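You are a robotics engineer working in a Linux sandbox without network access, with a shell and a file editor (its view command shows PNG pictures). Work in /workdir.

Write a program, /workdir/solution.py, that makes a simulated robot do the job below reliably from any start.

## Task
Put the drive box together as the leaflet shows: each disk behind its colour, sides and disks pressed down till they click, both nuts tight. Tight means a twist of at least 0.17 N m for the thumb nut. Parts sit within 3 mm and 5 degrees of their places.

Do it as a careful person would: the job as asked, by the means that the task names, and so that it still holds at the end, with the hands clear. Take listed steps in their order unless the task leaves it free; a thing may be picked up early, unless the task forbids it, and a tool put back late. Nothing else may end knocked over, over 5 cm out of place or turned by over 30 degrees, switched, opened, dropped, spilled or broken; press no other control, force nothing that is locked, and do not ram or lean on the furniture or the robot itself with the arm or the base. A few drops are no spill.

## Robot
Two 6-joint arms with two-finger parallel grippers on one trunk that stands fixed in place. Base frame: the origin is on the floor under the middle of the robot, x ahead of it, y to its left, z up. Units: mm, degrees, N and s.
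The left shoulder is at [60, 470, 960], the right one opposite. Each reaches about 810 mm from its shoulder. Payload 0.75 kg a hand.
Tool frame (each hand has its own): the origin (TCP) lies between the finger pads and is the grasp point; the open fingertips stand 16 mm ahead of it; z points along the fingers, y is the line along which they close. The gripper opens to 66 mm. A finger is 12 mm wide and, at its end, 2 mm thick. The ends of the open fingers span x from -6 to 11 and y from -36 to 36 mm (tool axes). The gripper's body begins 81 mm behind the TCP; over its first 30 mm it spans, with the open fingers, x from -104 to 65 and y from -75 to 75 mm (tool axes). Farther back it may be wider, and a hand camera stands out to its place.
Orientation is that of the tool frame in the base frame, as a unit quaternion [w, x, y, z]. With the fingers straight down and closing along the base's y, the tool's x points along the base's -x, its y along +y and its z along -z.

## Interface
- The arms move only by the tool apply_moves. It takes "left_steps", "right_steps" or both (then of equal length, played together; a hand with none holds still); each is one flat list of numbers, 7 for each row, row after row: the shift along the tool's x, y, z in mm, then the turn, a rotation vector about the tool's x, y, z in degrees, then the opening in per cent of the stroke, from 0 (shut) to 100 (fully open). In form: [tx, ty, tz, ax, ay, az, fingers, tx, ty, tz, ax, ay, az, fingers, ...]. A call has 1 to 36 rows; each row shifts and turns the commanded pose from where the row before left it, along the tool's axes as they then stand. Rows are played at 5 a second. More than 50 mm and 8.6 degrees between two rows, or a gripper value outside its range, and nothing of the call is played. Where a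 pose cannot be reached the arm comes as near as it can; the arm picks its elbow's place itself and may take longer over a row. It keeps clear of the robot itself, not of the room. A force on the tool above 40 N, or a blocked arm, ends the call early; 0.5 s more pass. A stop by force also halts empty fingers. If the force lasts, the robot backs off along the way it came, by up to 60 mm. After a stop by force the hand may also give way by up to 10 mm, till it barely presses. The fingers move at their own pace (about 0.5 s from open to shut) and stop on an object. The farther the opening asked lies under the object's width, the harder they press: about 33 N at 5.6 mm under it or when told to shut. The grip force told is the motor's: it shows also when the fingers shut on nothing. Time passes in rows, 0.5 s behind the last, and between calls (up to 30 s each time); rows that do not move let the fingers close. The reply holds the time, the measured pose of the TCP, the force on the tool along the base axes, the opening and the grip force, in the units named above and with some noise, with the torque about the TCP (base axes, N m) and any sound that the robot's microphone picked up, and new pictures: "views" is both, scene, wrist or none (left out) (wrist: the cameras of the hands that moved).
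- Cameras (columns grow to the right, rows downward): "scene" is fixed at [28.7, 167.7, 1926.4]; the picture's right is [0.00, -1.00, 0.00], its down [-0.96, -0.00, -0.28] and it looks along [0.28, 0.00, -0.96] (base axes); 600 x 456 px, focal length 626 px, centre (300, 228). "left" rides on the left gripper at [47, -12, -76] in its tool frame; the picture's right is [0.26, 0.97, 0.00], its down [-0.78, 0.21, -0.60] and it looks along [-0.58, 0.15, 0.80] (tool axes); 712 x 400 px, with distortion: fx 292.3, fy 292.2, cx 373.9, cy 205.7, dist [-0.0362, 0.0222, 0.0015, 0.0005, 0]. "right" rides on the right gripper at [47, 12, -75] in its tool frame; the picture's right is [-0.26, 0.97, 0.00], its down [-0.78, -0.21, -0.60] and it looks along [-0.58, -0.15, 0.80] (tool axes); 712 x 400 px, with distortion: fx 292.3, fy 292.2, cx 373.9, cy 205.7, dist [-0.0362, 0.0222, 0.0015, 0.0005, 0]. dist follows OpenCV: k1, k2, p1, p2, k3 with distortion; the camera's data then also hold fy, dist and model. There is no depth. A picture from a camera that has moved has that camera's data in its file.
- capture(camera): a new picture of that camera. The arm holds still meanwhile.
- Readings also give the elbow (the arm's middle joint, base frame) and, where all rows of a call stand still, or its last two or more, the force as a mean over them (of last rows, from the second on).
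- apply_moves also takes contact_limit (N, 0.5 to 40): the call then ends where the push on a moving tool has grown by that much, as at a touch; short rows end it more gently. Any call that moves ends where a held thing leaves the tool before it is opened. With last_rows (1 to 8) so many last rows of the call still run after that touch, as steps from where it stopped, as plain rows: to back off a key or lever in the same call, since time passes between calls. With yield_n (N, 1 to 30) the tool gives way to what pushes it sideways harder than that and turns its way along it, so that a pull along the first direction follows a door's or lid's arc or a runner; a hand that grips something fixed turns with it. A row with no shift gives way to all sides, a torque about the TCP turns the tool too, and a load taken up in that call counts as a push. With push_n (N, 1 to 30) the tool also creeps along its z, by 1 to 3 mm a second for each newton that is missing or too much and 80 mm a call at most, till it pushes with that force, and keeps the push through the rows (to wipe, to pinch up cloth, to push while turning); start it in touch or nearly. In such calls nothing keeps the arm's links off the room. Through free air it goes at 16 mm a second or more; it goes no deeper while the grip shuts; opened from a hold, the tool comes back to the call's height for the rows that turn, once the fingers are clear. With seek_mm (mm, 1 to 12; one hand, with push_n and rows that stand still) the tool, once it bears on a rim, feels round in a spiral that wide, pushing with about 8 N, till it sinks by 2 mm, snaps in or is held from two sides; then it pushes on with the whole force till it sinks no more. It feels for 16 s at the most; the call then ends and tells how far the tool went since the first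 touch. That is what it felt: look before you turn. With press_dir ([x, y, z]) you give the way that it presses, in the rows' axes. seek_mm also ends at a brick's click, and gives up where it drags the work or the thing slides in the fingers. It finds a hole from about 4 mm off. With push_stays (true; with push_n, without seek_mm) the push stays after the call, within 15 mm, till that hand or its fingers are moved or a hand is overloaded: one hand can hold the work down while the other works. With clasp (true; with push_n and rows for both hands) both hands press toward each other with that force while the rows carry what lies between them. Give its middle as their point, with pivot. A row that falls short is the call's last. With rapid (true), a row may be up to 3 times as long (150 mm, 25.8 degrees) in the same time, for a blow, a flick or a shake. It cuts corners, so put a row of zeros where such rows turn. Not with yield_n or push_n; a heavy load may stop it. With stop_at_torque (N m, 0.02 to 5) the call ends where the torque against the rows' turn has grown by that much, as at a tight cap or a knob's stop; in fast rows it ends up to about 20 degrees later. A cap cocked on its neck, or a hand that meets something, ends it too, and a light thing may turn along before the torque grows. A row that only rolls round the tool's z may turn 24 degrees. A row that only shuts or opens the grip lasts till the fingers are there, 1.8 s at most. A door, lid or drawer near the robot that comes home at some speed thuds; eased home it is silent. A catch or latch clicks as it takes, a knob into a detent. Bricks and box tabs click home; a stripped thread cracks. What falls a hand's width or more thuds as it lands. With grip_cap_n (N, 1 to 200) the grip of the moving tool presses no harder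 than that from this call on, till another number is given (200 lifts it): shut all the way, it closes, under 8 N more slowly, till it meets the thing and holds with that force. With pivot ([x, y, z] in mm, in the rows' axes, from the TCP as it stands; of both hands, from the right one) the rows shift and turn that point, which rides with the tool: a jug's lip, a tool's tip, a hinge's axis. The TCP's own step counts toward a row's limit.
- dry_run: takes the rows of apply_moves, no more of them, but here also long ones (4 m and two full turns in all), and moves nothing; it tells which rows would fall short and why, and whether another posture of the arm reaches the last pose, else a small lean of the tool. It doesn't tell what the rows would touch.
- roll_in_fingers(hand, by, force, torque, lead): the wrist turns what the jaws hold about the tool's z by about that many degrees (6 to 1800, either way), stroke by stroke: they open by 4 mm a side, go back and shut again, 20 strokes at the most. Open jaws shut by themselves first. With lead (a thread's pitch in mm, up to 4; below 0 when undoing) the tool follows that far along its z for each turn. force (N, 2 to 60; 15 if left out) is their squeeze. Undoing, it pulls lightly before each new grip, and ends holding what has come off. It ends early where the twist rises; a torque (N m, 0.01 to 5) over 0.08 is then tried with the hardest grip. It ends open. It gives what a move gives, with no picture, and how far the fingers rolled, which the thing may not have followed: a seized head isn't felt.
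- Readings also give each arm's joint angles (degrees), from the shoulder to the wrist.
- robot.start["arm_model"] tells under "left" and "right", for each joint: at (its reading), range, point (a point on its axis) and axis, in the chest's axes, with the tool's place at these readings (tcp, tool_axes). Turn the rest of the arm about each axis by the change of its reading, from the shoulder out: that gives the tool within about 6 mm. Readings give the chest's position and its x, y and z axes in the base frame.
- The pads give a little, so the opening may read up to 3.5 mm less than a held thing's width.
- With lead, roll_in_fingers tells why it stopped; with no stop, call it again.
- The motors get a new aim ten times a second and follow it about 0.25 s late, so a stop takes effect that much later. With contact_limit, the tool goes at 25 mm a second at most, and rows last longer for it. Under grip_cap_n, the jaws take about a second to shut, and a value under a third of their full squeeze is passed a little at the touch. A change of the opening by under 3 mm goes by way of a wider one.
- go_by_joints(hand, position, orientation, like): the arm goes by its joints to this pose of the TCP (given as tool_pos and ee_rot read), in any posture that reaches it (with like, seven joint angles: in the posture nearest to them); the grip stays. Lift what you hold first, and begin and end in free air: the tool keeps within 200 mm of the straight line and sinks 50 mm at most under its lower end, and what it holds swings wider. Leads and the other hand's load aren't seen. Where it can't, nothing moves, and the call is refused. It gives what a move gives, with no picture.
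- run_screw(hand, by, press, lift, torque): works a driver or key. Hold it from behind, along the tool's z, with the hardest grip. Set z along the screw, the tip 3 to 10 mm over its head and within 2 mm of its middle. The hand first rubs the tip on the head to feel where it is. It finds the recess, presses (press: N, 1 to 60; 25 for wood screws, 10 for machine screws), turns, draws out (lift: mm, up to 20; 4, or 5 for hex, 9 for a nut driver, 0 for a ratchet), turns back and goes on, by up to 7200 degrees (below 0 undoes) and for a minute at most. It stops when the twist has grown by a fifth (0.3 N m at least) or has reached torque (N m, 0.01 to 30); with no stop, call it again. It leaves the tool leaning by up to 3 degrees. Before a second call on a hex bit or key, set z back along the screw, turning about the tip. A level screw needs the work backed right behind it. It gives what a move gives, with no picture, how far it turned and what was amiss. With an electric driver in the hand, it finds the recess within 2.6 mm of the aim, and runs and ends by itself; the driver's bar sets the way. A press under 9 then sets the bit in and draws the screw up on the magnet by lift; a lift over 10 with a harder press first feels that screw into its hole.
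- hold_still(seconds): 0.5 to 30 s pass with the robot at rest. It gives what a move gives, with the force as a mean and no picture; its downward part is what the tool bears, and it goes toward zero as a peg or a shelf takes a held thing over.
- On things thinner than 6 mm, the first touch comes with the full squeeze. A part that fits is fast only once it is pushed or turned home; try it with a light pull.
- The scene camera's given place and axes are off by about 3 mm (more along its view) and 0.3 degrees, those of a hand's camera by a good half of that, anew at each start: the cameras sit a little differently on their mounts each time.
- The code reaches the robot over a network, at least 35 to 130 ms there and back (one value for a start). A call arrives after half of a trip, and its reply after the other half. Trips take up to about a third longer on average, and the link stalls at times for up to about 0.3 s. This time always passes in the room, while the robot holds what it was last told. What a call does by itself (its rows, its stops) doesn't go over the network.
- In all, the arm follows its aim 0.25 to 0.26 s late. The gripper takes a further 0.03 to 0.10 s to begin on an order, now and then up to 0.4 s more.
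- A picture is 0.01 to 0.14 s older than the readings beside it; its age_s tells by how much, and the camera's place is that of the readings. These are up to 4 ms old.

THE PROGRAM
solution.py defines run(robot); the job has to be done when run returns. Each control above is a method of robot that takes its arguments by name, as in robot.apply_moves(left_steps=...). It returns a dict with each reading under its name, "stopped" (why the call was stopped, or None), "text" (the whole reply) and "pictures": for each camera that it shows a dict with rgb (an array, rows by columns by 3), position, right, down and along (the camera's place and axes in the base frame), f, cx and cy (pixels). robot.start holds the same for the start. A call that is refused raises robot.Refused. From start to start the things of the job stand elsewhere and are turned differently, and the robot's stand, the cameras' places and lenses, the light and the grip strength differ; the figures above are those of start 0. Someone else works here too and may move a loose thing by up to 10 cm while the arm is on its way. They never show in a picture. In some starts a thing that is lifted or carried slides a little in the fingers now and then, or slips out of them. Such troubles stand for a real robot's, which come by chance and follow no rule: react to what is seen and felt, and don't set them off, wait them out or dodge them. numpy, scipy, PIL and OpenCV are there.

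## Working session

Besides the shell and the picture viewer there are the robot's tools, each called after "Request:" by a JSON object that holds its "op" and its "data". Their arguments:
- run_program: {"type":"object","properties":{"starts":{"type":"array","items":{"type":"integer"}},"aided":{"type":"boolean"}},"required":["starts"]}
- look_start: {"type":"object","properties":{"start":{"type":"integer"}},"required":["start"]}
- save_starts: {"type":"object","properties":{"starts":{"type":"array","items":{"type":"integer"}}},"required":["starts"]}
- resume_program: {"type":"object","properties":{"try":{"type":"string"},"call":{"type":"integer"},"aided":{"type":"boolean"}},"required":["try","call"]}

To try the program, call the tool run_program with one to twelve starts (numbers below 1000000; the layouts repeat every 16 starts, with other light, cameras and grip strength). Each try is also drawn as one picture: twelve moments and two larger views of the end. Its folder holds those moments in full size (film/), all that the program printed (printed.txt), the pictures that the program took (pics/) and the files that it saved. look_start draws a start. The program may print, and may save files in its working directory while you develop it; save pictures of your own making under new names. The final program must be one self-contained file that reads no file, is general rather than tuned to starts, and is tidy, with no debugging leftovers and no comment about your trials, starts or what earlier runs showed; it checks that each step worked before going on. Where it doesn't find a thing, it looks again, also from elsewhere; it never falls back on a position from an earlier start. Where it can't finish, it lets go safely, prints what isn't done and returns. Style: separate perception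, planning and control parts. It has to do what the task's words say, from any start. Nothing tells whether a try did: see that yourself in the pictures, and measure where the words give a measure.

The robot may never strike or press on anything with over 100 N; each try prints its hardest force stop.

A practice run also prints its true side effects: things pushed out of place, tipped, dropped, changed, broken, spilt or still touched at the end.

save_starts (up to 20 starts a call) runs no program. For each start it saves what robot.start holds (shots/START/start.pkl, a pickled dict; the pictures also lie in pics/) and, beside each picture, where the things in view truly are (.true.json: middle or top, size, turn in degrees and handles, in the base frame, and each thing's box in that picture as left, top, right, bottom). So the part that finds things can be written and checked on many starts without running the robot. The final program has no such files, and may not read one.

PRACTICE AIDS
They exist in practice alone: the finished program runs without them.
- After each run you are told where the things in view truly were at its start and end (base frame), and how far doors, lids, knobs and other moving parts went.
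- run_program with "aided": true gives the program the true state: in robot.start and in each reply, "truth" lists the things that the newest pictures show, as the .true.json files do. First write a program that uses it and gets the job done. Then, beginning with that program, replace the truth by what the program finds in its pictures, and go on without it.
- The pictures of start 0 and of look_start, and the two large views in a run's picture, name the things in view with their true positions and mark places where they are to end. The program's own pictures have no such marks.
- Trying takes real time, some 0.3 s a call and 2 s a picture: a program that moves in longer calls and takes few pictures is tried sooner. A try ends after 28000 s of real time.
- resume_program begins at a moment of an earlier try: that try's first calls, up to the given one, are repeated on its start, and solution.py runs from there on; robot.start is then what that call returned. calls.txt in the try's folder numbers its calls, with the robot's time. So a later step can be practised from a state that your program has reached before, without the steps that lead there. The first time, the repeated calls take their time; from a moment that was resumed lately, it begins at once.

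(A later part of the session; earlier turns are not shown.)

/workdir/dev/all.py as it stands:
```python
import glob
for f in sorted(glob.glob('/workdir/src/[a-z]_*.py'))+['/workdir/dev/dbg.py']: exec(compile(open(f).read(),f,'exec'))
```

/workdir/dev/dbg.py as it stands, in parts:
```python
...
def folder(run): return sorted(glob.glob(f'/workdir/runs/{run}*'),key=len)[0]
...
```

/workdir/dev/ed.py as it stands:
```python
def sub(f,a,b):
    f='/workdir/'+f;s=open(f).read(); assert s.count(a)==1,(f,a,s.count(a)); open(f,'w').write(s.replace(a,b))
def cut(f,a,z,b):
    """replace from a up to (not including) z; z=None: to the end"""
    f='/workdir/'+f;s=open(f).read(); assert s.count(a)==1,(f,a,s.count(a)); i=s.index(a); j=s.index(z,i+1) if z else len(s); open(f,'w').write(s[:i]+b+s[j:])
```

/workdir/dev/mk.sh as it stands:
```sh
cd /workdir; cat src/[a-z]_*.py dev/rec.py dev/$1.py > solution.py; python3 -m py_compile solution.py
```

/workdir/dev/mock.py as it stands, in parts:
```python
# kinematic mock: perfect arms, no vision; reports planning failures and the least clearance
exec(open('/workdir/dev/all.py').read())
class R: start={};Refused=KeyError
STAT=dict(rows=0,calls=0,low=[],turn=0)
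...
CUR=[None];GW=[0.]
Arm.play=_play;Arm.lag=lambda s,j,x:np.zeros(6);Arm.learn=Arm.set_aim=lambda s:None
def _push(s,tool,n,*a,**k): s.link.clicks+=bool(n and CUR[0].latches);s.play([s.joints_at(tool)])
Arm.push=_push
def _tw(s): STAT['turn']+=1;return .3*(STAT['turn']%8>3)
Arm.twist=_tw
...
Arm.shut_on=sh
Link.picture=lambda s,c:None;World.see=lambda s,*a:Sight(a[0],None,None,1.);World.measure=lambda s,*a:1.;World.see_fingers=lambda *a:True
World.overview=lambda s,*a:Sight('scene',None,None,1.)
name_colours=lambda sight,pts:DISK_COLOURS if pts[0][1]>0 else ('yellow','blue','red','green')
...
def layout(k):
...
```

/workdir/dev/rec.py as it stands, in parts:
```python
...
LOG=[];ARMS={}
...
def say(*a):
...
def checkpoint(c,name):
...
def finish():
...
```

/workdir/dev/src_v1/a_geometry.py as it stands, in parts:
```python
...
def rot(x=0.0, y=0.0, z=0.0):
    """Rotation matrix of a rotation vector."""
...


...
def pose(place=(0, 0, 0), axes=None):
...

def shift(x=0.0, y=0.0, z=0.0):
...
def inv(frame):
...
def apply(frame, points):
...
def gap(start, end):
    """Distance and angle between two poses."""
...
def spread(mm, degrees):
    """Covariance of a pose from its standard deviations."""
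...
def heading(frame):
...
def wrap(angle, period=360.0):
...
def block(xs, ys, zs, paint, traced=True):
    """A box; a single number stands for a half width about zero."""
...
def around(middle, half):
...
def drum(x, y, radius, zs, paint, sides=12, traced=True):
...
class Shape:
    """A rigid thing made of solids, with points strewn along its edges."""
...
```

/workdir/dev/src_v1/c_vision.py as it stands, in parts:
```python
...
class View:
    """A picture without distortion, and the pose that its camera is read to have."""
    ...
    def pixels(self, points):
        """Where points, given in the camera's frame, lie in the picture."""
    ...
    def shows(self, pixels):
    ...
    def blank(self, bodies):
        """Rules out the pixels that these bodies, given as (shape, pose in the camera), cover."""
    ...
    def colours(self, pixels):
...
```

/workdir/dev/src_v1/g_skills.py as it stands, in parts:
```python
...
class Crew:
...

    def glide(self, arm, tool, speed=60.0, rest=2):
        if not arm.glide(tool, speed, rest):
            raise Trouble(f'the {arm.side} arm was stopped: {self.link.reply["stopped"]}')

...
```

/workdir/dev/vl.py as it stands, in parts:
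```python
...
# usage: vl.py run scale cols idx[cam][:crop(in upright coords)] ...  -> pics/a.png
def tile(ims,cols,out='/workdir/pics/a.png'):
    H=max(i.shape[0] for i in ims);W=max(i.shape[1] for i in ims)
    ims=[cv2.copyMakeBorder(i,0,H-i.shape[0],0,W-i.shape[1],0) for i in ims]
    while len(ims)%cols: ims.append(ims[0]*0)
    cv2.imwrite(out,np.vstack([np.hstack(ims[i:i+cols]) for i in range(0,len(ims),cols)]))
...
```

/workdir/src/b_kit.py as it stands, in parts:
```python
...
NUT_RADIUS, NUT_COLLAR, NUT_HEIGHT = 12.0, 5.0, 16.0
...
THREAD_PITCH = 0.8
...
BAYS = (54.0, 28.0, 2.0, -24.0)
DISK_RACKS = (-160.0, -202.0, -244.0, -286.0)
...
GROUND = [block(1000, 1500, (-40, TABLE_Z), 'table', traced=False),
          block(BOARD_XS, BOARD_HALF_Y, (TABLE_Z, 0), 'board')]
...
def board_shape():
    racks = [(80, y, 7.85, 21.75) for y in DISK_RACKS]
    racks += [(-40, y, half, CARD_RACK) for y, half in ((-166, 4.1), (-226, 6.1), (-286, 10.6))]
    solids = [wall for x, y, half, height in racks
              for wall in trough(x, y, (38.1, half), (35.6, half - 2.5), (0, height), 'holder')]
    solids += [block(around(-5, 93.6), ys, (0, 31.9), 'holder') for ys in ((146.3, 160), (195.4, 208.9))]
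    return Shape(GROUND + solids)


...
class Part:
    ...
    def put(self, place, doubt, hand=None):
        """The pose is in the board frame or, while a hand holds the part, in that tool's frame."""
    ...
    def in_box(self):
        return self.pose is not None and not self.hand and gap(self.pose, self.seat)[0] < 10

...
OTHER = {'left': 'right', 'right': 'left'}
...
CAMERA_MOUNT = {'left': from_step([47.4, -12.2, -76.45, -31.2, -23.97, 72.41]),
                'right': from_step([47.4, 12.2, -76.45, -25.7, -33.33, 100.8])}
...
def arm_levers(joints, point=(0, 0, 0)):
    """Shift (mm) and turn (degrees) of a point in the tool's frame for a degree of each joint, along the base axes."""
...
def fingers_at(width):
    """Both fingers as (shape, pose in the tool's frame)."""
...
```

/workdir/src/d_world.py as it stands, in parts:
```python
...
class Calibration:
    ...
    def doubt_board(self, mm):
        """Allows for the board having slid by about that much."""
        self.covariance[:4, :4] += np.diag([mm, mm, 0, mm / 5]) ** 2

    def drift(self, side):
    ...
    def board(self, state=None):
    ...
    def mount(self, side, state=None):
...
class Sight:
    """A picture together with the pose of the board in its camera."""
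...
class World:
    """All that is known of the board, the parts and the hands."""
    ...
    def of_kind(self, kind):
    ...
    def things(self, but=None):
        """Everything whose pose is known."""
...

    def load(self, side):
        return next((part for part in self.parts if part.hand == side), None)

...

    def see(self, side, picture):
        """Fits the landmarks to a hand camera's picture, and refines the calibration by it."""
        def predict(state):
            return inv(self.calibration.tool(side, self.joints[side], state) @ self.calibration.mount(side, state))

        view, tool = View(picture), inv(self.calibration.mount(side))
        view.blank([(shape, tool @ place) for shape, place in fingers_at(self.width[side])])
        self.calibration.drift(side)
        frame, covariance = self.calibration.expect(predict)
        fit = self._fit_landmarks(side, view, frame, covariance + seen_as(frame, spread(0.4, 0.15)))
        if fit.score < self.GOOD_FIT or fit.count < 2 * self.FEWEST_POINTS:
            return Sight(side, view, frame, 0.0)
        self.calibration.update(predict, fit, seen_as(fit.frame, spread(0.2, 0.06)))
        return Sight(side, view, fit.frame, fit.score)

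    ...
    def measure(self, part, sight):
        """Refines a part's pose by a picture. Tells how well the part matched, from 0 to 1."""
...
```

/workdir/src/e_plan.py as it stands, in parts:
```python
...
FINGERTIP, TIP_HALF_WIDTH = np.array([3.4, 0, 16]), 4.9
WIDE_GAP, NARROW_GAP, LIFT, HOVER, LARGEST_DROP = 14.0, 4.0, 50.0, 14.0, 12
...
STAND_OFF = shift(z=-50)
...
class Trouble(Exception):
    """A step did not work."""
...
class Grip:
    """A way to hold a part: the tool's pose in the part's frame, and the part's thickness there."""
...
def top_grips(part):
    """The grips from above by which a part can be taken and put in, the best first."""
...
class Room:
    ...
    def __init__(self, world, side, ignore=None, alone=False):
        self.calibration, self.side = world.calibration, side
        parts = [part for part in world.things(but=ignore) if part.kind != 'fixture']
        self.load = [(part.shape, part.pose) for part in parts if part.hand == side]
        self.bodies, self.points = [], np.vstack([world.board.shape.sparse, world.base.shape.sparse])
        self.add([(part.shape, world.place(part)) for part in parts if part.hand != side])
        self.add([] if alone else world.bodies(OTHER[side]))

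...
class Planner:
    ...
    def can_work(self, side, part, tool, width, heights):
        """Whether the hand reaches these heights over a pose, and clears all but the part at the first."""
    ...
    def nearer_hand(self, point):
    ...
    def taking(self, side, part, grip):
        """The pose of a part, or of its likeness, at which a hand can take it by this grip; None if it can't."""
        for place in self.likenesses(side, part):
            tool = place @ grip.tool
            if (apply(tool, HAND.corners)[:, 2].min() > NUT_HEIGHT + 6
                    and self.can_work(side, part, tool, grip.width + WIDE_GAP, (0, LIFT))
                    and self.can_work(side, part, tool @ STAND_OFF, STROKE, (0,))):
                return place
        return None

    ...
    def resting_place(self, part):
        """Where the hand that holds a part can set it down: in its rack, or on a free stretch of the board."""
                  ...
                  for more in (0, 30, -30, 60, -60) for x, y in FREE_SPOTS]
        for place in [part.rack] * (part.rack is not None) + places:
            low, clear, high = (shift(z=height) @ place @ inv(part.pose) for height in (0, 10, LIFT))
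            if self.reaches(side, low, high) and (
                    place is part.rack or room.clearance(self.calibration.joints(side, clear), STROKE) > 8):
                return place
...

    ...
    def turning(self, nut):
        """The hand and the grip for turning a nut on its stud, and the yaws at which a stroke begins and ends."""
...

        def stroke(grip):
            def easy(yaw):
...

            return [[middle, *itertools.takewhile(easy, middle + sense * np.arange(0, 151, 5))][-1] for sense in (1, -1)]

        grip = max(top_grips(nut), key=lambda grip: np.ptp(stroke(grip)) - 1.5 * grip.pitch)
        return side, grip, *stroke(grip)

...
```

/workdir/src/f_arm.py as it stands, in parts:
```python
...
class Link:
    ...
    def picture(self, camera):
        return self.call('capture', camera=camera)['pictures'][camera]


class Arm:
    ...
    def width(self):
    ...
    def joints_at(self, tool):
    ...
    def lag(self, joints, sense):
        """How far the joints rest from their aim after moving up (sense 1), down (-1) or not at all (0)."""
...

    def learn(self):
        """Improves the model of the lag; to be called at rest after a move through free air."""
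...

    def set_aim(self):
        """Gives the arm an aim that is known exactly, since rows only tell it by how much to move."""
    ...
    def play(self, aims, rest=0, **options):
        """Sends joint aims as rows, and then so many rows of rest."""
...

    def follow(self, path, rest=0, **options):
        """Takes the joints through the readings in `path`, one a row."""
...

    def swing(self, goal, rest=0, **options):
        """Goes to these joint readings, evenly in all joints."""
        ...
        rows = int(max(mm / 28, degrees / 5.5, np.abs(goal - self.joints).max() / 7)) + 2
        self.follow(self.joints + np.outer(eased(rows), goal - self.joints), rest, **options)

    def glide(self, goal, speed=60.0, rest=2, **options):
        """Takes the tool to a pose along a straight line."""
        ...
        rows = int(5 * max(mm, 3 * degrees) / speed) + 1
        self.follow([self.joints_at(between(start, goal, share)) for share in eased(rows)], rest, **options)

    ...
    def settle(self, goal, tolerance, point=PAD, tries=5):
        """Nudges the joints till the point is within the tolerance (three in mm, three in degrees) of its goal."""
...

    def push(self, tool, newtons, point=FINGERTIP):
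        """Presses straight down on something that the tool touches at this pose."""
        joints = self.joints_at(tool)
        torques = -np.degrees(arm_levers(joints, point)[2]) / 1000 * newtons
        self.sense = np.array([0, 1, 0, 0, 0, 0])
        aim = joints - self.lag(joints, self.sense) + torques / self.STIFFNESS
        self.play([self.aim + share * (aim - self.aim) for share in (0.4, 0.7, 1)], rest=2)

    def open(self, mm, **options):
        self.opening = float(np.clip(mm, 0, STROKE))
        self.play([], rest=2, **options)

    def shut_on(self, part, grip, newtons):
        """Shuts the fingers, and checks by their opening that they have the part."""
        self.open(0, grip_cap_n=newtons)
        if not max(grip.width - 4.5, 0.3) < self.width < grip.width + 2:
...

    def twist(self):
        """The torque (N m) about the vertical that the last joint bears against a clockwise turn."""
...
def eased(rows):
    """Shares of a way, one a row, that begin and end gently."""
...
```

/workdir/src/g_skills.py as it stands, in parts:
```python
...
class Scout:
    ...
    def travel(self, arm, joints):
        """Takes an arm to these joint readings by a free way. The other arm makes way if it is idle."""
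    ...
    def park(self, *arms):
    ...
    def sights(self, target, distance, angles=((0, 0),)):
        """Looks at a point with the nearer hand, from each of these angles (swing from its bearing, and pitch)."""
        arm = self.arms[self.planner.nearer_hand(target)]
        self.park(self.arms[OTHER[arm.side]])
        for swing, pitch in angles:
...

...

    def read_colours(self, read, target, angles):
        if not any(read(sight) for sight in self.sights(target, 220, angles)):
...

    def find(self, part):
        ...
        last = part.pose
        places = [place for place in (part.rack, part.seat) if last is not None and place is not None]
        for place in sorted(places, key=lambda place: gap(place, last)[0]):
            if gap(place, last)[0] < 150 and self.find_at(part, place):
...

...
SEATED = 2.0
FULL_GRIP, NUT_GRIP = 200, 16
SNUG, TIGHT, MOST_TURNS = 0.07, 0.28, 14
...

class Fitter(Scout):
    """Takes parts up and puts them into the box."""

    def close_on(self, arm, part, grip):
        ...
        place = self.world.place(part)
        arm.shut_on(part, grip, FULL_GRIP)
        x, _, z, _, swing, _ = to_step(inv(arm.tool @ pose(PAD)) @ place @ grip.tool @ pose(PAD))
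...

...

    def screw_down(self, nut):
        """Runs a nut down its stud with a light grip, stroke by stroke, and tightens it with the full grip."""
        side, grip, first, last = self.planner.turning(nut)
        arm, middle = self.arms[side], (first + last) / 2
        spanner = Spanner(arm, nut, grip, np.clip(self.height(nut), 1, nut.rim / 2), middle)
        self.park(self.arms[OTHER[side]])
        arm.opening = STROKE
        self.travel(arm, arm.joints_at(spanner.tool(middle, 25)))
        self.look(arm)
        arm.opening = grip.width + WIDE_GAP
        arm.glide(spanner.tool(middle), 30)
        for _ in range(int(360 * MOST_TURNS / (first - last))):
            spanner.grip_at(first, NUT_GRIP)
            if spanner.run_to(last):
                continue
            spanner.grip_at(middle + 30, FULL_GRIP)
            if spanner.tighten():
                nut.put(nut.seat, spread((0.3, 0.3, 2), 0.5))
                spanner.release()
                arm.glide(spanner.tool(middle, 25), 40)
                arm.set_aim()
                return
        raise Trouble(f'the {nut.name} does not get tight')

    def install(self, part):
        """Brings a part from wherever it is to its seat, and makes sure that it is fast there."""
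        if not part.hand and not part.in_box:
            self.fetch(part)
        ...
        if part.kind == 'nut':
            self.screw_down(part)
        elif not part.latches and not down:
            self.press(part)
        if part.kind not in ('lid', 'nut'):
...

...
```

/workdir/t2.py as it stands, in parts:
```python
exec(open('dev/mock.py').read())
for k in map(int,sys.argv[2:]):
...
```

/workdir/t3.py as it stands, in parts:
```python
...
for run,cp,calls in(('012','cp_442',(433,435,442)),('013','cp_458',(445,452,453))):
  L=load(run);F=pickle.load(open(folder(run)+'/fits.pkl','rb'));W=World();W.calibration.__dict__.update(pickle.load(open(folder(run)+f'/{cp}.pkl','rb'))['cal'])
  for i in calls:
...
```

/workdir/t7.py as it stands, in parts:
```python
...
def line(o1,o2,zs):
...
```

Request:
{"op": "resume_program", "data": {"try": "011_start0", "call": 346, "aided": true}}

```text
start 0: the program ran to its end; ended at 1416 s after 394 calls; force stops 0; side effects: none; picture: runs/017_start0/film.png
truly, at the start (base frame, mm): backplane board middle [300.0, 225.0, 764.0], turned -90.0 degrees; fan cassette middle [380.0, -61.0, 802.0], turned -90.0 degrees; dust filter middle [380.0, -1.0, 802.0], turned -90.0 degrees; controller card middle [380.0, 53.0, 802.0], turned -90.0 degrees; drive box lid middle [415.0, 505.0, 762.0], turned 0.0 degrees; front side panel middle [415.0, 427.0, 807.0], turned 0.0 degrees; rear side panel middle [415.0, 378.0, 807.0], turned 0.0 degrees; red disk drive middle [500.0, -19.0, 805.0], turned -90.0 degrees; yellow disk drive middle [500.0, 65.0, 805.0], turned -90.0 degrees; green disk drive middle [500.0, -61.0, 805.0], turned -90.0 degrees; blue disk drive middle [500.0, 23.0, 805.0],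 turned -90.0 degrees; thumb nut middle [310.0, 68.0, 760.0], turned -86.0 degrees; thumb nut middle [290.0, -20.0, 760.0], turned -90.0 degrees; drive box base middle [420.0, 225.0, 821.0], turned -90.0 degrees; blue job board middle [405.0, 225.0, 762.0], turned -90.0 degrees
truly, at the end (base frame, mm): drive box lid middle [424.0, 226.0, 887.0], turned -92.0 degrees; front side panel middle [389.0, 226.0, 821.0], turned -91.0 degrees; thumb nut middle [426.0, 325.0, 887.0], turned -134.0 degrees; thumb nut middle [421.0, 125.0, 887.0], turned -112.0 degrees; drive box base middle [424.0, 225.0, 821.0], turned -91.0 degrees; blue job board middle [406.0, 224.0, 762.0], turned -90.0 degrees; drive box leaflet middle [706.0, 116.0, 873.0], turned -85.0 degrees
left nut, try 1: the left nut is not where it was
```

```bash
cd /workdir; cat > dev/nut.py <<'E'
# nut.py run: compact record of the strokes
import sys,re
out=[];on=False
for l in open(f'/workdir/runs/{sys.argv[1]}/trace.txt'):
    m=re.match(r'\[(\d+)\]  mv . tip \[(.*?)\] w ([\d.]+) F \[(.*?)\].* tw ([-\d.]+) g ([\d.]+)',l)
    if m and 19<float(m[3])<26 and float(m[6])>3:
        x,y,z=map(float,m[2].split());y-=100*(1 if y>0 else -1)
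        if not on: out.append(f'\n[{m[1]}] g{float(m[6]):.0f} w{m[3]} z{z:.0f}:');on=True
        out.append(f'{float(m[5])*100:.0f}'+(f'({x:.0f},{y:.0f})' if max(abs(x),abs(y))>2 else ''))
    elif m: on=False
    elif 'STOPPED' in l: out.append('S')
    elif 'SOUND' in l and 'snap' not in l: out.append(l.strip())
print(' '.join(out))
E
python3 dev/nut.py 017_start0; grep -m2 STOPPED runs/017_start0/trace.txt; grep 'NOTE lag' runs/017_start0/trace.txt | tail -24 | awk '{printf "%s ",$4}'
```

```text
[402] g33 w21.4 z6: -2(-96,-141) 
[424] g15 w23.0 z136: -2 2 2 4 0 
[432] g14 w23.0 z137: 1 0 3 1 2 
[440] g15 w23.0 z137: 1 1 1(2,-1) 1(0,-2) 10 
[449] g14 w23.0 z136: 3 4 4(2,-1) -0(1,-2) 7 
[460] g15 w23.0 z137: 1 0 1(2,-1) 4 8 
[471] g14 w23.0 z135: 1(2,-2) 5 4(4,-0) -4(3,-1) 2 
[482] g14 w23.0 z136: 3(3,-0) -6(3,-1) -1(5,-1) 
[490] g34 w22.6 z135: 3(3,-0) 9(3,-0) 5(3,-0) -0(3,-0) 6(3,-0) 1(3,-0) 6(3,-0) -1(3,-0) 3(2,-0) 5(2,0) 9(2,-0) 5(2,-0) 1(2,-0) 7(2,0) 2(2,0) 4(3,0) 7(3,0) 4(3,0) 6(3,0) 7(3,0) 1(3,0) 7(2,0) 2(3,0) 7(3,0) 5(3,0) 
[520] g16 w21.4 z134: -0 -0(5,1) 
[525] g33 w21.1 z133: -5 4 8 7 2 3 4 1 3 5 1 3 7 7 9 7 -3 6 7 5 0 9 5 -0 4 
[555] g14 w23.0 z135: -2(2,3) 6(5,2) 
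[560] g33 w21.1 z133: 1 6(3,0) 6(3,0) 4(3,0) 15(3,0) 14(3,0) 14(3,1) 14(3,1) 17(2,1) 18(2,1) 15(2,1) 13(2,1) 17(2,1) 13(2,2) 24(2,2) 26(2,2) 25(2,2) 18(2,2) 34(2,2) 28(2,2) 27(2,2) 27(2,2) 26(2,3) 34(2,3) 29(2,3) 
[600] g33 w21.4 z5: -1(-130,-147) 
[634] g16 w23.0 z135: 4 5 4 -1 1 
[644] g15 w23.0 z136: -1 -1 2 3 2 
[655] g14 w23.0 z135: 2 2 7 3 8 
[664] g14 w23.0 z135: -1 4(-2,-1) 5 3(1,2) -0(2,-0) 
[674] g14 w23.0 z136: -6 -1 6 6 3 
[683] g14 w23.0 z134: 3 2 4 4 4 
[694] g15 w23.0 z134: -4 -0 3 2 2 
[703] g14 w23.0 z133: -4 -3 S -16 
[711] g33 w22.2 z133: -6 -4 -4 -4 6 14 18 20 18 19 17 24 22 24 24 23 27 26 30 26 28 33 32 33 34
[705] STOPPED stopped in row 8 (left hand): the torque grew by the amount asked; the commanded pose is now the measured one
0.83 0.9 0.95 1.41 1.75 2.16 2.26 2.31 2.38 2.43 2.55 2.7 2.51 2.68 2.84 2.74 3.03 2.9 3.04 2.98 3.29 3.69 3.57 3.28 
```

```bash
cd /workdir; python3 - <<'E'
exec(open('dev/ed.py').read())
f='src/g_skills.py'
cut(f,"FULL_GRIP, NUT_GRIP = 200, 16","class Fitter(",'''SNUG, TIGHT, FIRM = 0.1, 0.23, 0.28  # twists as read, in N m; the last joint's friction adds about 0.04
MOST_TURNS, NUT_PUSH = 12, 6.0


class Spanner:
    """A hand that works round a nut on its stud, and leans on it lightly so that the box stays put."""

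    def __init__(self, arm, nut, grip, yaw):
        self.arm, self.nut, self.grip, self.yaw = arm, nut, grip, yaw

    def tool(self, yaw, lift=0.0):
        return pose(self.nut.pose[:3, 3] + (0, 0, lift), rot(z=yaw)) @ self.grip.tool

    def turn_to(self, yaw, **options):
        yaws = np.linspace(self.yaw, yaw, int(abs(yaw - self.yaw) / 8) + 2)[1:]
        try:
            self.arm.follow([self.arm.joints_at(self.tool(each)) for each in yaws], slop=0.6, **options)
        finally:
            self.yaw = min(np.arange(yaws.min() - 8, yaws.max() + 8, 0.5), key=lambda each: np.abs(
                self.arm.joints_at(self.tool(each)) - self.arm.aim)[5]) if self.arm.link.reply['stopped'] else yaw

    def release(self):
        self.arm.open(self.grip.width + WIDE_GAP)

    def grip_at(self, yaw):
        """Swings back with open fingers, looks where the nut is, and shuts on it."""
        arm, nut = self.arm, self.nut
        self.turn_to(yaw, rest=2)
        nut.doubt = spread((2, 2, 0.2), 0.1)
        arm.world.measure(nut, arm.world.glance(arm.side, arm.link.picture(arm.side)))
        arm.settle(self.tool(yaw), (0.9, 0.9, 1.5, 1.5, 1.5, 3), tries=3)
        arm.shut_on(nut, self.grip)

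    def run_to(self, yaw):
        """Turns the nut clockwise to this yaw, or till it gets snug. Tells whether it did get snug."""
        start = self.yaw
        try:
            self.turn_to(yaw, push=NUT_PUSH, stop_at_torque=SNUG)
        except Trouble:
            if 'torque' not in str(self.arm.link.reply['stopped']):
                raise
        sunk = min(THREAD_PITCH * (start - self.yaw) / 360, self.nut.pose[2, 3] - self.nut.seat[2, 3])
        self.nut.pose = shift(z=-sunk) @ self.nut.pose
        return self.yaw != yaw or self.arm.twist() > SNUG + 0.05

    def tighten(self, last):
        """Turns a snug nut by small steps, at most to this yaw. Tells the highest twist that it has borne."""
        twists, borne = [], 0.0
        while self.yaw > last and len(twists) < 20 and borne < FIRM and (len(twists) < 8 or borne > SNUG):
            self.turn_to(self.yaw - 3, push=NUT_PUSH)
            twists.append(self.arm.twist())
            borne = max(borne, sum(twists[-4:]) / 4)
        return borne


''')
cut(f,"    def screw_down(self, nut):","    def install(self",'''    def screw_down(self, nut):
        """Turns a nut down its stud, stroke by stroke, till it is tight."""
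        side, grip, first, last = self.planner.turning(nut)
        arm, middle = self.arms[side], (first + last) / 2
        spanner = Spanner(arm, nut, grip, middle)
        self.park(self.arms[OTHER[side]])
        arm.opening = grip.width + WIDE_GAP
        self.travel(arm, arm.joints_at(spanner.tool(middle, 25)))
        arm.glide(spanner.tool(middle), 30)
        borne, needed = 0.0, FIRM
        for _ in range(int(360 * MOST_TURNS / (first - last))):
            spanner.grip_at(first)
            if borne > SNUG:
                borne, needed = spanner.tighten(last), TIGHT
            while borne <= SNUG and spanner.yaw > last and spanner.run_to(last):
                borne = spanner.tighten(last - 12)
            spanner.release()
            if borne > needed:
                print(f'The {nut.name} has borne a twist read as {borne:.2f} N m.')
                spanner.turn_to(middle)
                arm.glide(spanner.tool(middle, 35), 40)
                arm.set_aim()
                nut.put(nut.seat, spread(0.3, 0.5))
                return
        raise Trouble(f'the {nut.name} does not get tight')

''')
sub(f,"arm.shut_on(part, grip, FULL_GRIP)","arm.shut_on(part, grip)")
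sub(f,"""            self.screw_down(part)
""","""            self.screw_down(part)
            self.find_box()
""")
sub(f,'''        """Looks at a point with the nearer hand, from each of these angles (swing from its bearing, and pitch)."""
        arm = self.arms[self.planner.nearer_hand(target)]
''','''        """Looks at a point with the nearer free hand, from each of these angles (swing and pitch)."""
        side = self.planner.nearer_hand(target)
        arm = self.arms[OTHER[side] if self.world.load(side) else side]
''')
sub(f,"    def read_colours(self",'''    def find_box(self):
        """Finds the box anew, since it may have been pushed along the board."""
        outside = [part for part in self.world.things(but=self.world.base) if not part.hand and not part.in_box]
        before = self.world.calibration.board()
        for part in outside:
            part.landmark = False
        self.world.calibration.doubt_board(6)
        sights = list(self.sights((0, 0, 60), 280, ((0, 25), (35, 10))))
        for part in outside:
            part.put(inv(self.world.calibration.board()) @ before @ part.pose, spread((1, 1, 0.1), (0.03, 0.03, 0.3)))
        for sight in sights:
            self.world.measure(self.world.board, sight)
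        self.world.board.landmark = not self.world.of_kind('lid')[0].in_box

    def read_colours(self''')
sub(f,"""        places = [place for place in (part.rack, part.seat) if last is not None and place is not None]
""","""        places = [place for place in (self.world.rack(part), part.seat) if last is not None and place is not None]
""")
f='src/f_arm.py'
sub(f,"def shut_on(self, part, grip, newtons):","def shut_on(self, part, grip):");sub(f,"self.open(0, grip_cap_n=newtons)","self.open(0)")
cut(f,"    def follow(self","    def swing(",'''    def follow(self, path, rest=0, slop=0.08, push=0.0, **options):
        """Takes the joints through the readings in `path`, one a row, pushing down with so many newtons.
        Friction is made up for only in the joints that move by more than `slop` degrees."""
        aims, last_seen, self.sense = [], self.joints, np.zeros(6)
        for joints in path:
            moved = np.abs(joints - last_seen) > slop
            self.sense = np.where(moved, np.sign(joints - last_seen), self.sense)
            last_seen = np.where(moved, joints, last_seen)
            aims.append(joints - self.lag(joints, self.sense) + push * self.give(joints))
        self.play(aims, rest, **options)

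''')
sub(f,"    def learn(self):",'''    def give(self, joints):
        """How far the aim has to lie beyond the joints for each newton that the fingertips push down with."""
        return -np.degrees(arm_levers(joints, FINGERTIP)[2]) / 1000 / self.STIFFNESS

    def learn(self):''')
sub(f,"def push(self, tool, newtons, point=FINGERTIP):","def push(self, tool, newtons):")
sub(f,"        torques = -np.degrees(arm_levers(joints, point)[2]) / 1000 * newtons\n","")
sub(f,"+ torques / self.STIFFNESS","+ newtons * self.give(joints)")
sub(f,"def open(self, mm, **options):","def open(self, mm):");sub(f,"self.play([], rest=2, **options)","self.play([], rest=2)")
sub(f,"def swing(self, goal, rest=0, **options):","def swing(self, goal, rest=0):");sub(f,"goal - self.joints), rest, **options)","goal - self.joints), rest)")
sub(f,"speed=60.0, rest=2, **options):","speed=60.0, rest=2):");sub(f,"eased(rows)], rest, **options)","eased(rows)], rest)")
f='src/d_world.py'
cut(f,"    def see(self, side, picture):","        self.calibration.drift(side)",'''    def glance(self, side, picture):
        """A hand camera's sight of the board as the calibration has it."""
        view, tool = View(picture), inv(self.calibration.mount(side))
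        view.blank([(shape, tool @ place) for shape, place in fingers_at(self.width[side])])
        return Sight(side, view, tool @ inv(self.tool(side)), 0.0)

    def see(self, side, picture):
        """Fits the landmarks to a hand camera's picture, and refines the calibration by it."""
        def predict(state):
            return inv(self.calibration.tool(side, self.joints[side], state) @ self.calibration.mount(side, state))

        view = self.glance(side, picture).view
''')
sub(f,"    def load(self, side):",'''    def rack(self, part):
        return None if part.rack is None else self.board.pose @ part.rack

    def load(self, side):''')
sub(f,"np.diag([mm, mm, 0, mm / 5]) ** 2","np.diag([mm, mm, 0, mm / 3]) ** 2")
sub('src/b_kit.py',"        return self.pose is not None and not self.hand and gap(self.pose, self.seat)[0] < 10",
"""        loose = self.pose is None or self.seat is None or self.hand
        return not loose and gap(self.pose, self.seat)[0] < 25""")
f='src/e_plan.py'
sub(f,"np.vstack([world.board.shape.sparse, world.base.shape.sparse])","np.vstack([apply(each.pose, each.shape.sparse) for each in (world.board, world.base)])")
sub(f,"""        for place in [part.rack] * (part.rack is not None) + places:""","""        rack = self.world.rack(part)
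        for place in [rack] * (rack is not None) + places:""");sub(f,"place is part.rack or","place is rack or")
sub(f,"grip = max(top_grips(nut), key=","grips = [Grip((2.6 * (pitch == 0), 0, 10.5), 2 * NUT_RADIUS, 0, pitch) for pitch in range(0, 41, 4)]\n        grip = max(grips, key=")
sub(f,"np.arange(0, 151, 5)","np.arange(0, 141, 5)")
E
python3 - <<'E'
exec(open('/workdir/dev/all.py').read())
print(Grip((2.6,0,10.5),24).tool.round(2))
L=load('016_start0');F=pickle.load(open(folder('016_start0')+'/fits.pkl','rb'))
ims=[]
for i in (395,):
    fr=[x for x in F if x['call']==i][0]['frame'];v=View(L[i]['pictures']['right'])
    for z in(8.3,):
        xs,ys=np.arange(-70,-180,-.33),np.arange(90,-300,-.33)
        P=apply(fr,np.stack(np.broadcast_arrays(xs[:,None],ys[None,:],z),-1));im=v.colours(v.pixels(P)).clip(0,255).astype(np.uint8)
        for x in range(-80,-180,-20): cv2.line(im,(0,int((-70-x)/.33)),(15,int((-70-x)/.33)),(255,0,0));cv2.putText(im,str(x),(16,int((-70-x)/.33)+4),0,.4,(255,255,0))
        for y in range(80,-300,-20): cv2.line(im,(int((90-y)/.33),0),(int((90-y)/.33),330),(255,0,0));cv2.putText(im,str(y),(int((90-y)/.33)+2,12),0,.4,(255,255,0))
        ims.append(im)
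cv2.imwrite('/workdir/pics/a.png',np.vstack(ims)[...,::-1])
E
```

```text
[[-1.   0.   0.   6. ]
 [ 0.   1.   0.   0. ]
 [-0.   0.  -1.  20.5]
 [ 0.   0.   0.   1. ]]
```

View /workdir/pics/a.png

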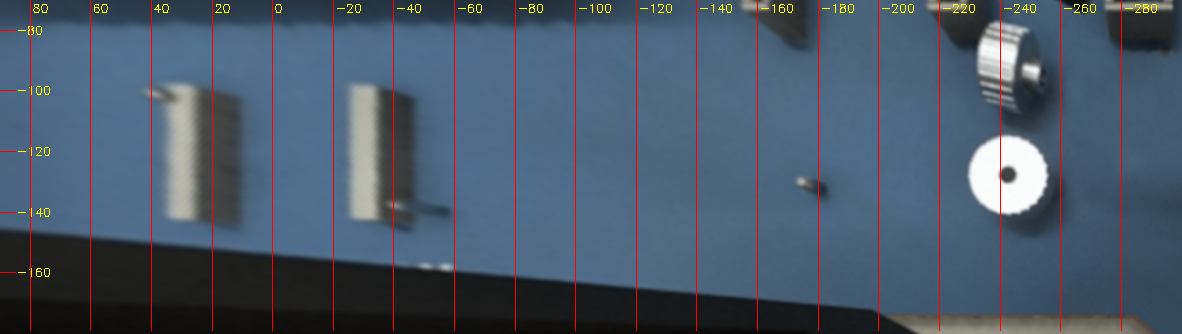

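```bash
cd /workdir; python3 - <<'E'
exec(open('dev/ed.py').read())
sub('src/e_plan.py',"Grip((2.6 * (pitch == 0)","Grip((-2.6 * (pitch == 0)")
sub('src/b_kit.py',"    return Shape(GROUND + solids)","""    solids += [block(around(-120, 22), around(y, 5), (0, 8), 'holder') for y in (-30, 30)]
    solids += [drum(x, y, 2, (0, height), 'steel', 4, traced=False)
               for x, y, height in ((-140, -45, 12), (-100, 45, 12), (-130, -175, 7), (-130, -245, 7))]
    return Shape(GROUND + solids)""")
f='src/g_skills.py'
cut(f,"    def __init__(self, arm, nut, grip, yaw):","class Fitter(",'''    def __init__(self, arm, nut, grip, yaw):
        self.arm, self.nut, self.grip, self.yaw = arm, nut, grip, yaw
        self.snug, self.borne = False, 0.0

    def tool(self, yaw, lift=0.0):
        return pose(self.nut.pose[:3, 3] + (0, 0, lift), rot(z=yaw)) @ self.grip.tool

    def turn_to(self, yaw, **options):
        yaws = np.linspace(self.yaw, yaw, int(abs(yaw - self.yaw) / 8) + 2)[1:]
        self.arm.follow([self.arm.joints_at(self.tool(each)) for each in yaws], slop=0.6, **options)
        self.yaw = yaw

    def grip_at(self, yaw):
        """Swings back with open fingers, looks where the nut is, and shuts on it."""
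        arm, nut = self.arm, self.nut
        self.turn_to(yaw, rest=2)
        nut.doubt = spread((2, 2, 0.2), 0.1)
        arm.world.measure(nut, arm.world.glance(arm.side, arm.link.picture(arm.side)))
        arm.settle(self.tool(yaw), (0.9, 0.9, 1.5, 1.5, 1.5, 3), tries=3)
        arm.shut_on(nut, self.grip)

    def run_to(self, yaw):
        """Turns the nut clockwise to this yaw, or till it gets snug."""
        start, middle = self.yaw, (self.yaw + yaw) / 2
        try:
            self.turn_to(yaw, push=NUT_PUSH, stop_at_torque=SNUG)
            self.snug = self.arm.twist() > SNUG + 0.04
        except Trouble:
            if 'torque' not in str(self.arm.link.reply['stopped']):
                raise
            self.snug, self.yaw = True, middle + wrap(heading(self.arm.tool @ inv(self.grip.tool)) - middle)
        sunk = min(THREAD_PITCH * (start - self.yaw) / 360, self.nut.pose[2, 3] - self.nut.seat[2, 3])
        self.nut.pose = shift(z=-sunk) @ self.nut.pose

    def stroke(self, last):
        """Turns the gripped nut toward this yaw, by small steps once it is snug. Tells whether it has got tight."""
        twists = []
        while self.yaw > last and len(twists) < 25:
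            if not self.snug:
                self.run_to(last)
                twists = []
                continue
            self.turn_to(self.yaw - 3, push=NUT_PUSH)
            twists.append(self.arm.twist())
            twist = sum(twists[-4:]) / 4
            self.borne, self.snug = max(self.borne, twist), len(twists) < 7 or twist > SNUG
            if self.borne > (FIRM if len(twists) < 20 else TIGHT):
                return True
        return False


''')
cut(f,"        borne, needed = 0.0, FIRM","                spanner.turn_to(middle)",'''        for _ in range(int(360 * MOST_TURNS / (first - last))):
            spanner.grip_at(first)
            tight = spanner.stroke(last)
            arm.open(grip.width + WIDE_GAP)
            if tight:
                print(f'The {nut.name} has borne a twist read as {spanner.borne:.2f} N m.')
''')
sub('dev/mock.py',"World.see=lambda","World.glance=World.see=lambda")
sub('dev/mock.py',".3*(STAT['turn']%8>3)",".3*(STAT['turn']%12>3)")
E
cat > dev/full.py <<'E'

_run=run;_iwr=install_with_retries;_print=print
def print(*a): say('TROUBLE',*a);_print(*a)
def install_with_retries(c,p):
    _iwr(c,p);checkpoint(c,p.name+' in')
def run(robot):
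    LOG.append(dict(robot.start))
    try: _run(robot)
    except Exception: traceback.print_exc()
    finally: finish()
E
python3 t2.py 11 5; sh dev/mk.sh full; python3 - <<'E'
exec(open('/workdir/dev/all.py').read())
# colour reading on logged views
for run in('011_start0','011_start3','011_start5','011_start8'):
    L=load(run);F=pickle.load(open(folder(run)+'/fits.pkl','rb'));out=[]
    for f in F:
        if f['n']>=5 and f['cam']!='scene' and f['score']>.5 and f['call']<135:
            v=View(L[f['call']]['pictures'][f['cam']]);v.blank([(s,inv(CAMERA_MOUNT[f['cam']])@p) for s,p in fingers_at(66)]);S=Sight(f['cam'],v,f['frame'],1)
            for pts in([(80,y,106) for y in DISK_RACKS],)*(f['call']<22)+([(-38.7,y,106) for y in BAYS],)*(f['call']>100):
                c=name_colours(S,pts);out.append(f"{f['call']}{f['cam'][0]}:"+(''.join(x[0] for x in c) if c else '-'))
    print(' '.join(out))
E
```

```text
== 5 [520. 125.]
The left nut has borne a twist read as 0.30 N m.
left nut left 0 280.0
left nut [('left', np.float64(0.8), ['run_to:179', 'turn_to:163']), ('left', np.float64(0.8), ['run_to:179', 'turn_to:163']), ('left', np.float64(0.8), ['run_to:179', 'turn_to:163'])]
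The right nut has borne a twist read as 0.30 N m.
right nut left 32 110.0
right nut [('left', np.float64(0.9), ['fetch:301', 'take:230']), ('left', np.float64(-1.0), ['run_to:179', 'turn_to:163']), ('left', np.float64(-1.3), ['run_to:179', 'turn_to:163'])]
103 213.0 10Traceback (most recent call last):
  File "<stdin>", line 7, in <module>
KeyError: 'frame'
```

```bash
cd /workdir; sed -n 230p src/g_skills.py; sed -i 's/^Arm.play=_play;/Arm.play=_play;Arm.give=lambda s,j:np.zeros(6);/' dev/mock.py; python3 - <<'E'
exec(open('/workdir/dev/all.py').read())
run='017_start0';L=load(run);F=pickle.load(open(folder(run)+'/fits.pkl','rb'));out=[]
for f in F:
    if f['n']>=5 and f['cam']!='scene' and f['score']>.5:
        v=View(L[f['call']]['pictures'][f['cam']]);v.blank([(s,inv(CAMERA_MOUNT[f['cam']])@p) for s,p in fingers_at(66)]);S=Sight(f['cam'],v,f['frame'],1)
        c=name_colours(S,[(-38.7,y,106) for y in BAYS]);out.append(f"{f['call']}{f['cam'][0]}:"+(''.join(x[0] for x in c) if c else '-'))
print(' '.join(out))
E
python3 - <<'E'
exec(open('/workdir/dev/mock.py').read())
pic=pickle.load(open('/workdir/shots/0/start.pkl','rb'))['pictures']
for k in (0,1,2,5,8,9,11,13):
    c=layout(k);W=c.world;out=[]
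    def vis(s,pts):
        v=View(pic[s.camera]);v.blank([(sh,inv(CAMERA_MOUNT[s.camera])@p) for sh,p in fingers_at(66)]);cam=W.tool(s.camera)@CAMERA_MOUNT[s.camera]
        d=cam[:3,3]-np.mean(pts,0);return (s.camera[0],int(v.shows(v.pixels(apply(inv(cam),pts))).sum()),d.round().astype(int).tolist())
    for s in c.sights((80,np.mean(DISK_RACKS),106),220,((0,10),(30,25),(-20,0))): out.append(vis(s,[(80,y,106) for y in DISK_RACKS])[:2])
    for p in W.parts[:3]: p.put(p.seat,p.doubt)
    for s in c.sights((-37,15,106),220,((25,45),(0,55),(45,30))): out.append(vis(s,[(-38.7,y,106) for y in BAYS]))
    print(k,out)
E
```

```text
        arm.glide(shift(z=LIFT) @ goal, 30)
352l:- 354l:- 362r:rygb 363l:- 365r:rygb 366l:- 374l:- 376r:rygb 382l:- 384l:- 393r:- 398l:- 407r:rygb 408l:- 410r:rygb 411l:- 421l:- 589l:- 592l:- 604r:rygb 605l:- 607r:rygb 608l:- 613r:rygb 614l:- 628l:- 740l:-
0 [('l', 4), ('l', 4), ('l', 4), ('l', 4, [-200, 10, 88]), ('l', 4, [-154, 147, 52]), ('l', 4, [-162, -54, 137])]
1 [('r', 4), ('r', 4), ('r', 4), ('l', 4, [-195, 46, 88]), ('l', 4, [-125, 172, 52]), ('l', 4, [-169, -25, 137])]
2 [('r', 4), ('r', 4), ('r', 4), ('l', 4, [-197, 31, 88]), ('l', 4, [-137, 162, 52]), ('l', 4, [-167, -37, 137])]
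5 [('r', 4), ('r', 4), ('r', 4), ('l', 4, [-199, 19, 88]), ('l', 4, [-147, 153, 52]), ('l', 4, [-164, -47, 137])]
8 [('r', 4), ('r', 4), ('r', 4), ('l', 4, [-200, 3, 88]), ('l', 4, [-159, 141, 52]), ('l', 4, [-160, -60, 137])]
9 [('r', 4), ('r', 4), ('r', 4), ('l', 4, [-199, 15, 88]), ('l', 4, [-150, 151, 52]), ('l', 4, [-163, -50, 137])]
11 [('r', 4), ('r', 4), ('r', 4), ('l', 4, [-190, 62, 88]), ('l', 4, [-111, 182, 52]), ('l', 4, [-170, -10, 137])]
13 [('l', 4), ('l', 4), ('l', 4), ('l', 4, [-200, -3, 88]), ('l', 4, [-163, 136, 52]), ('l', 4, [-158, -65, 137])]
```

```bash
cd /workdir; python3 - <<'E'
exec(open('dev/ed.py').read())
sub('src/e_plan.py',"""                    and self.can_work(side, part, tool @ STAND_OFF""","""                    and self.can_work(side, part, tool, grip.width, (0,))
                    and self.can_work(side, part, tool @ STAND_OFF""")
E
python3 t2.py 0 5 6 | grep -v borne & python3 t2.py 0 13 2 | grep -v borne; wait; sh dev/mk.sh full
```

```text
== 13 [470. 225.]
left nut left 0 280.0
right nut left 0 280.0
348 610.4 57
== 2 [470. 125.]
left nut left 0 280.0
right nut left 20 130.0
361 567.2 76
== 5 [520. 125.]
left nut left 0 280.0
right nut left 32 110.0
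415 714.0 69
== 6 [420. 125.]
left nut left 0 280.0
right nut left 0 280.0
358 580.2 80
```

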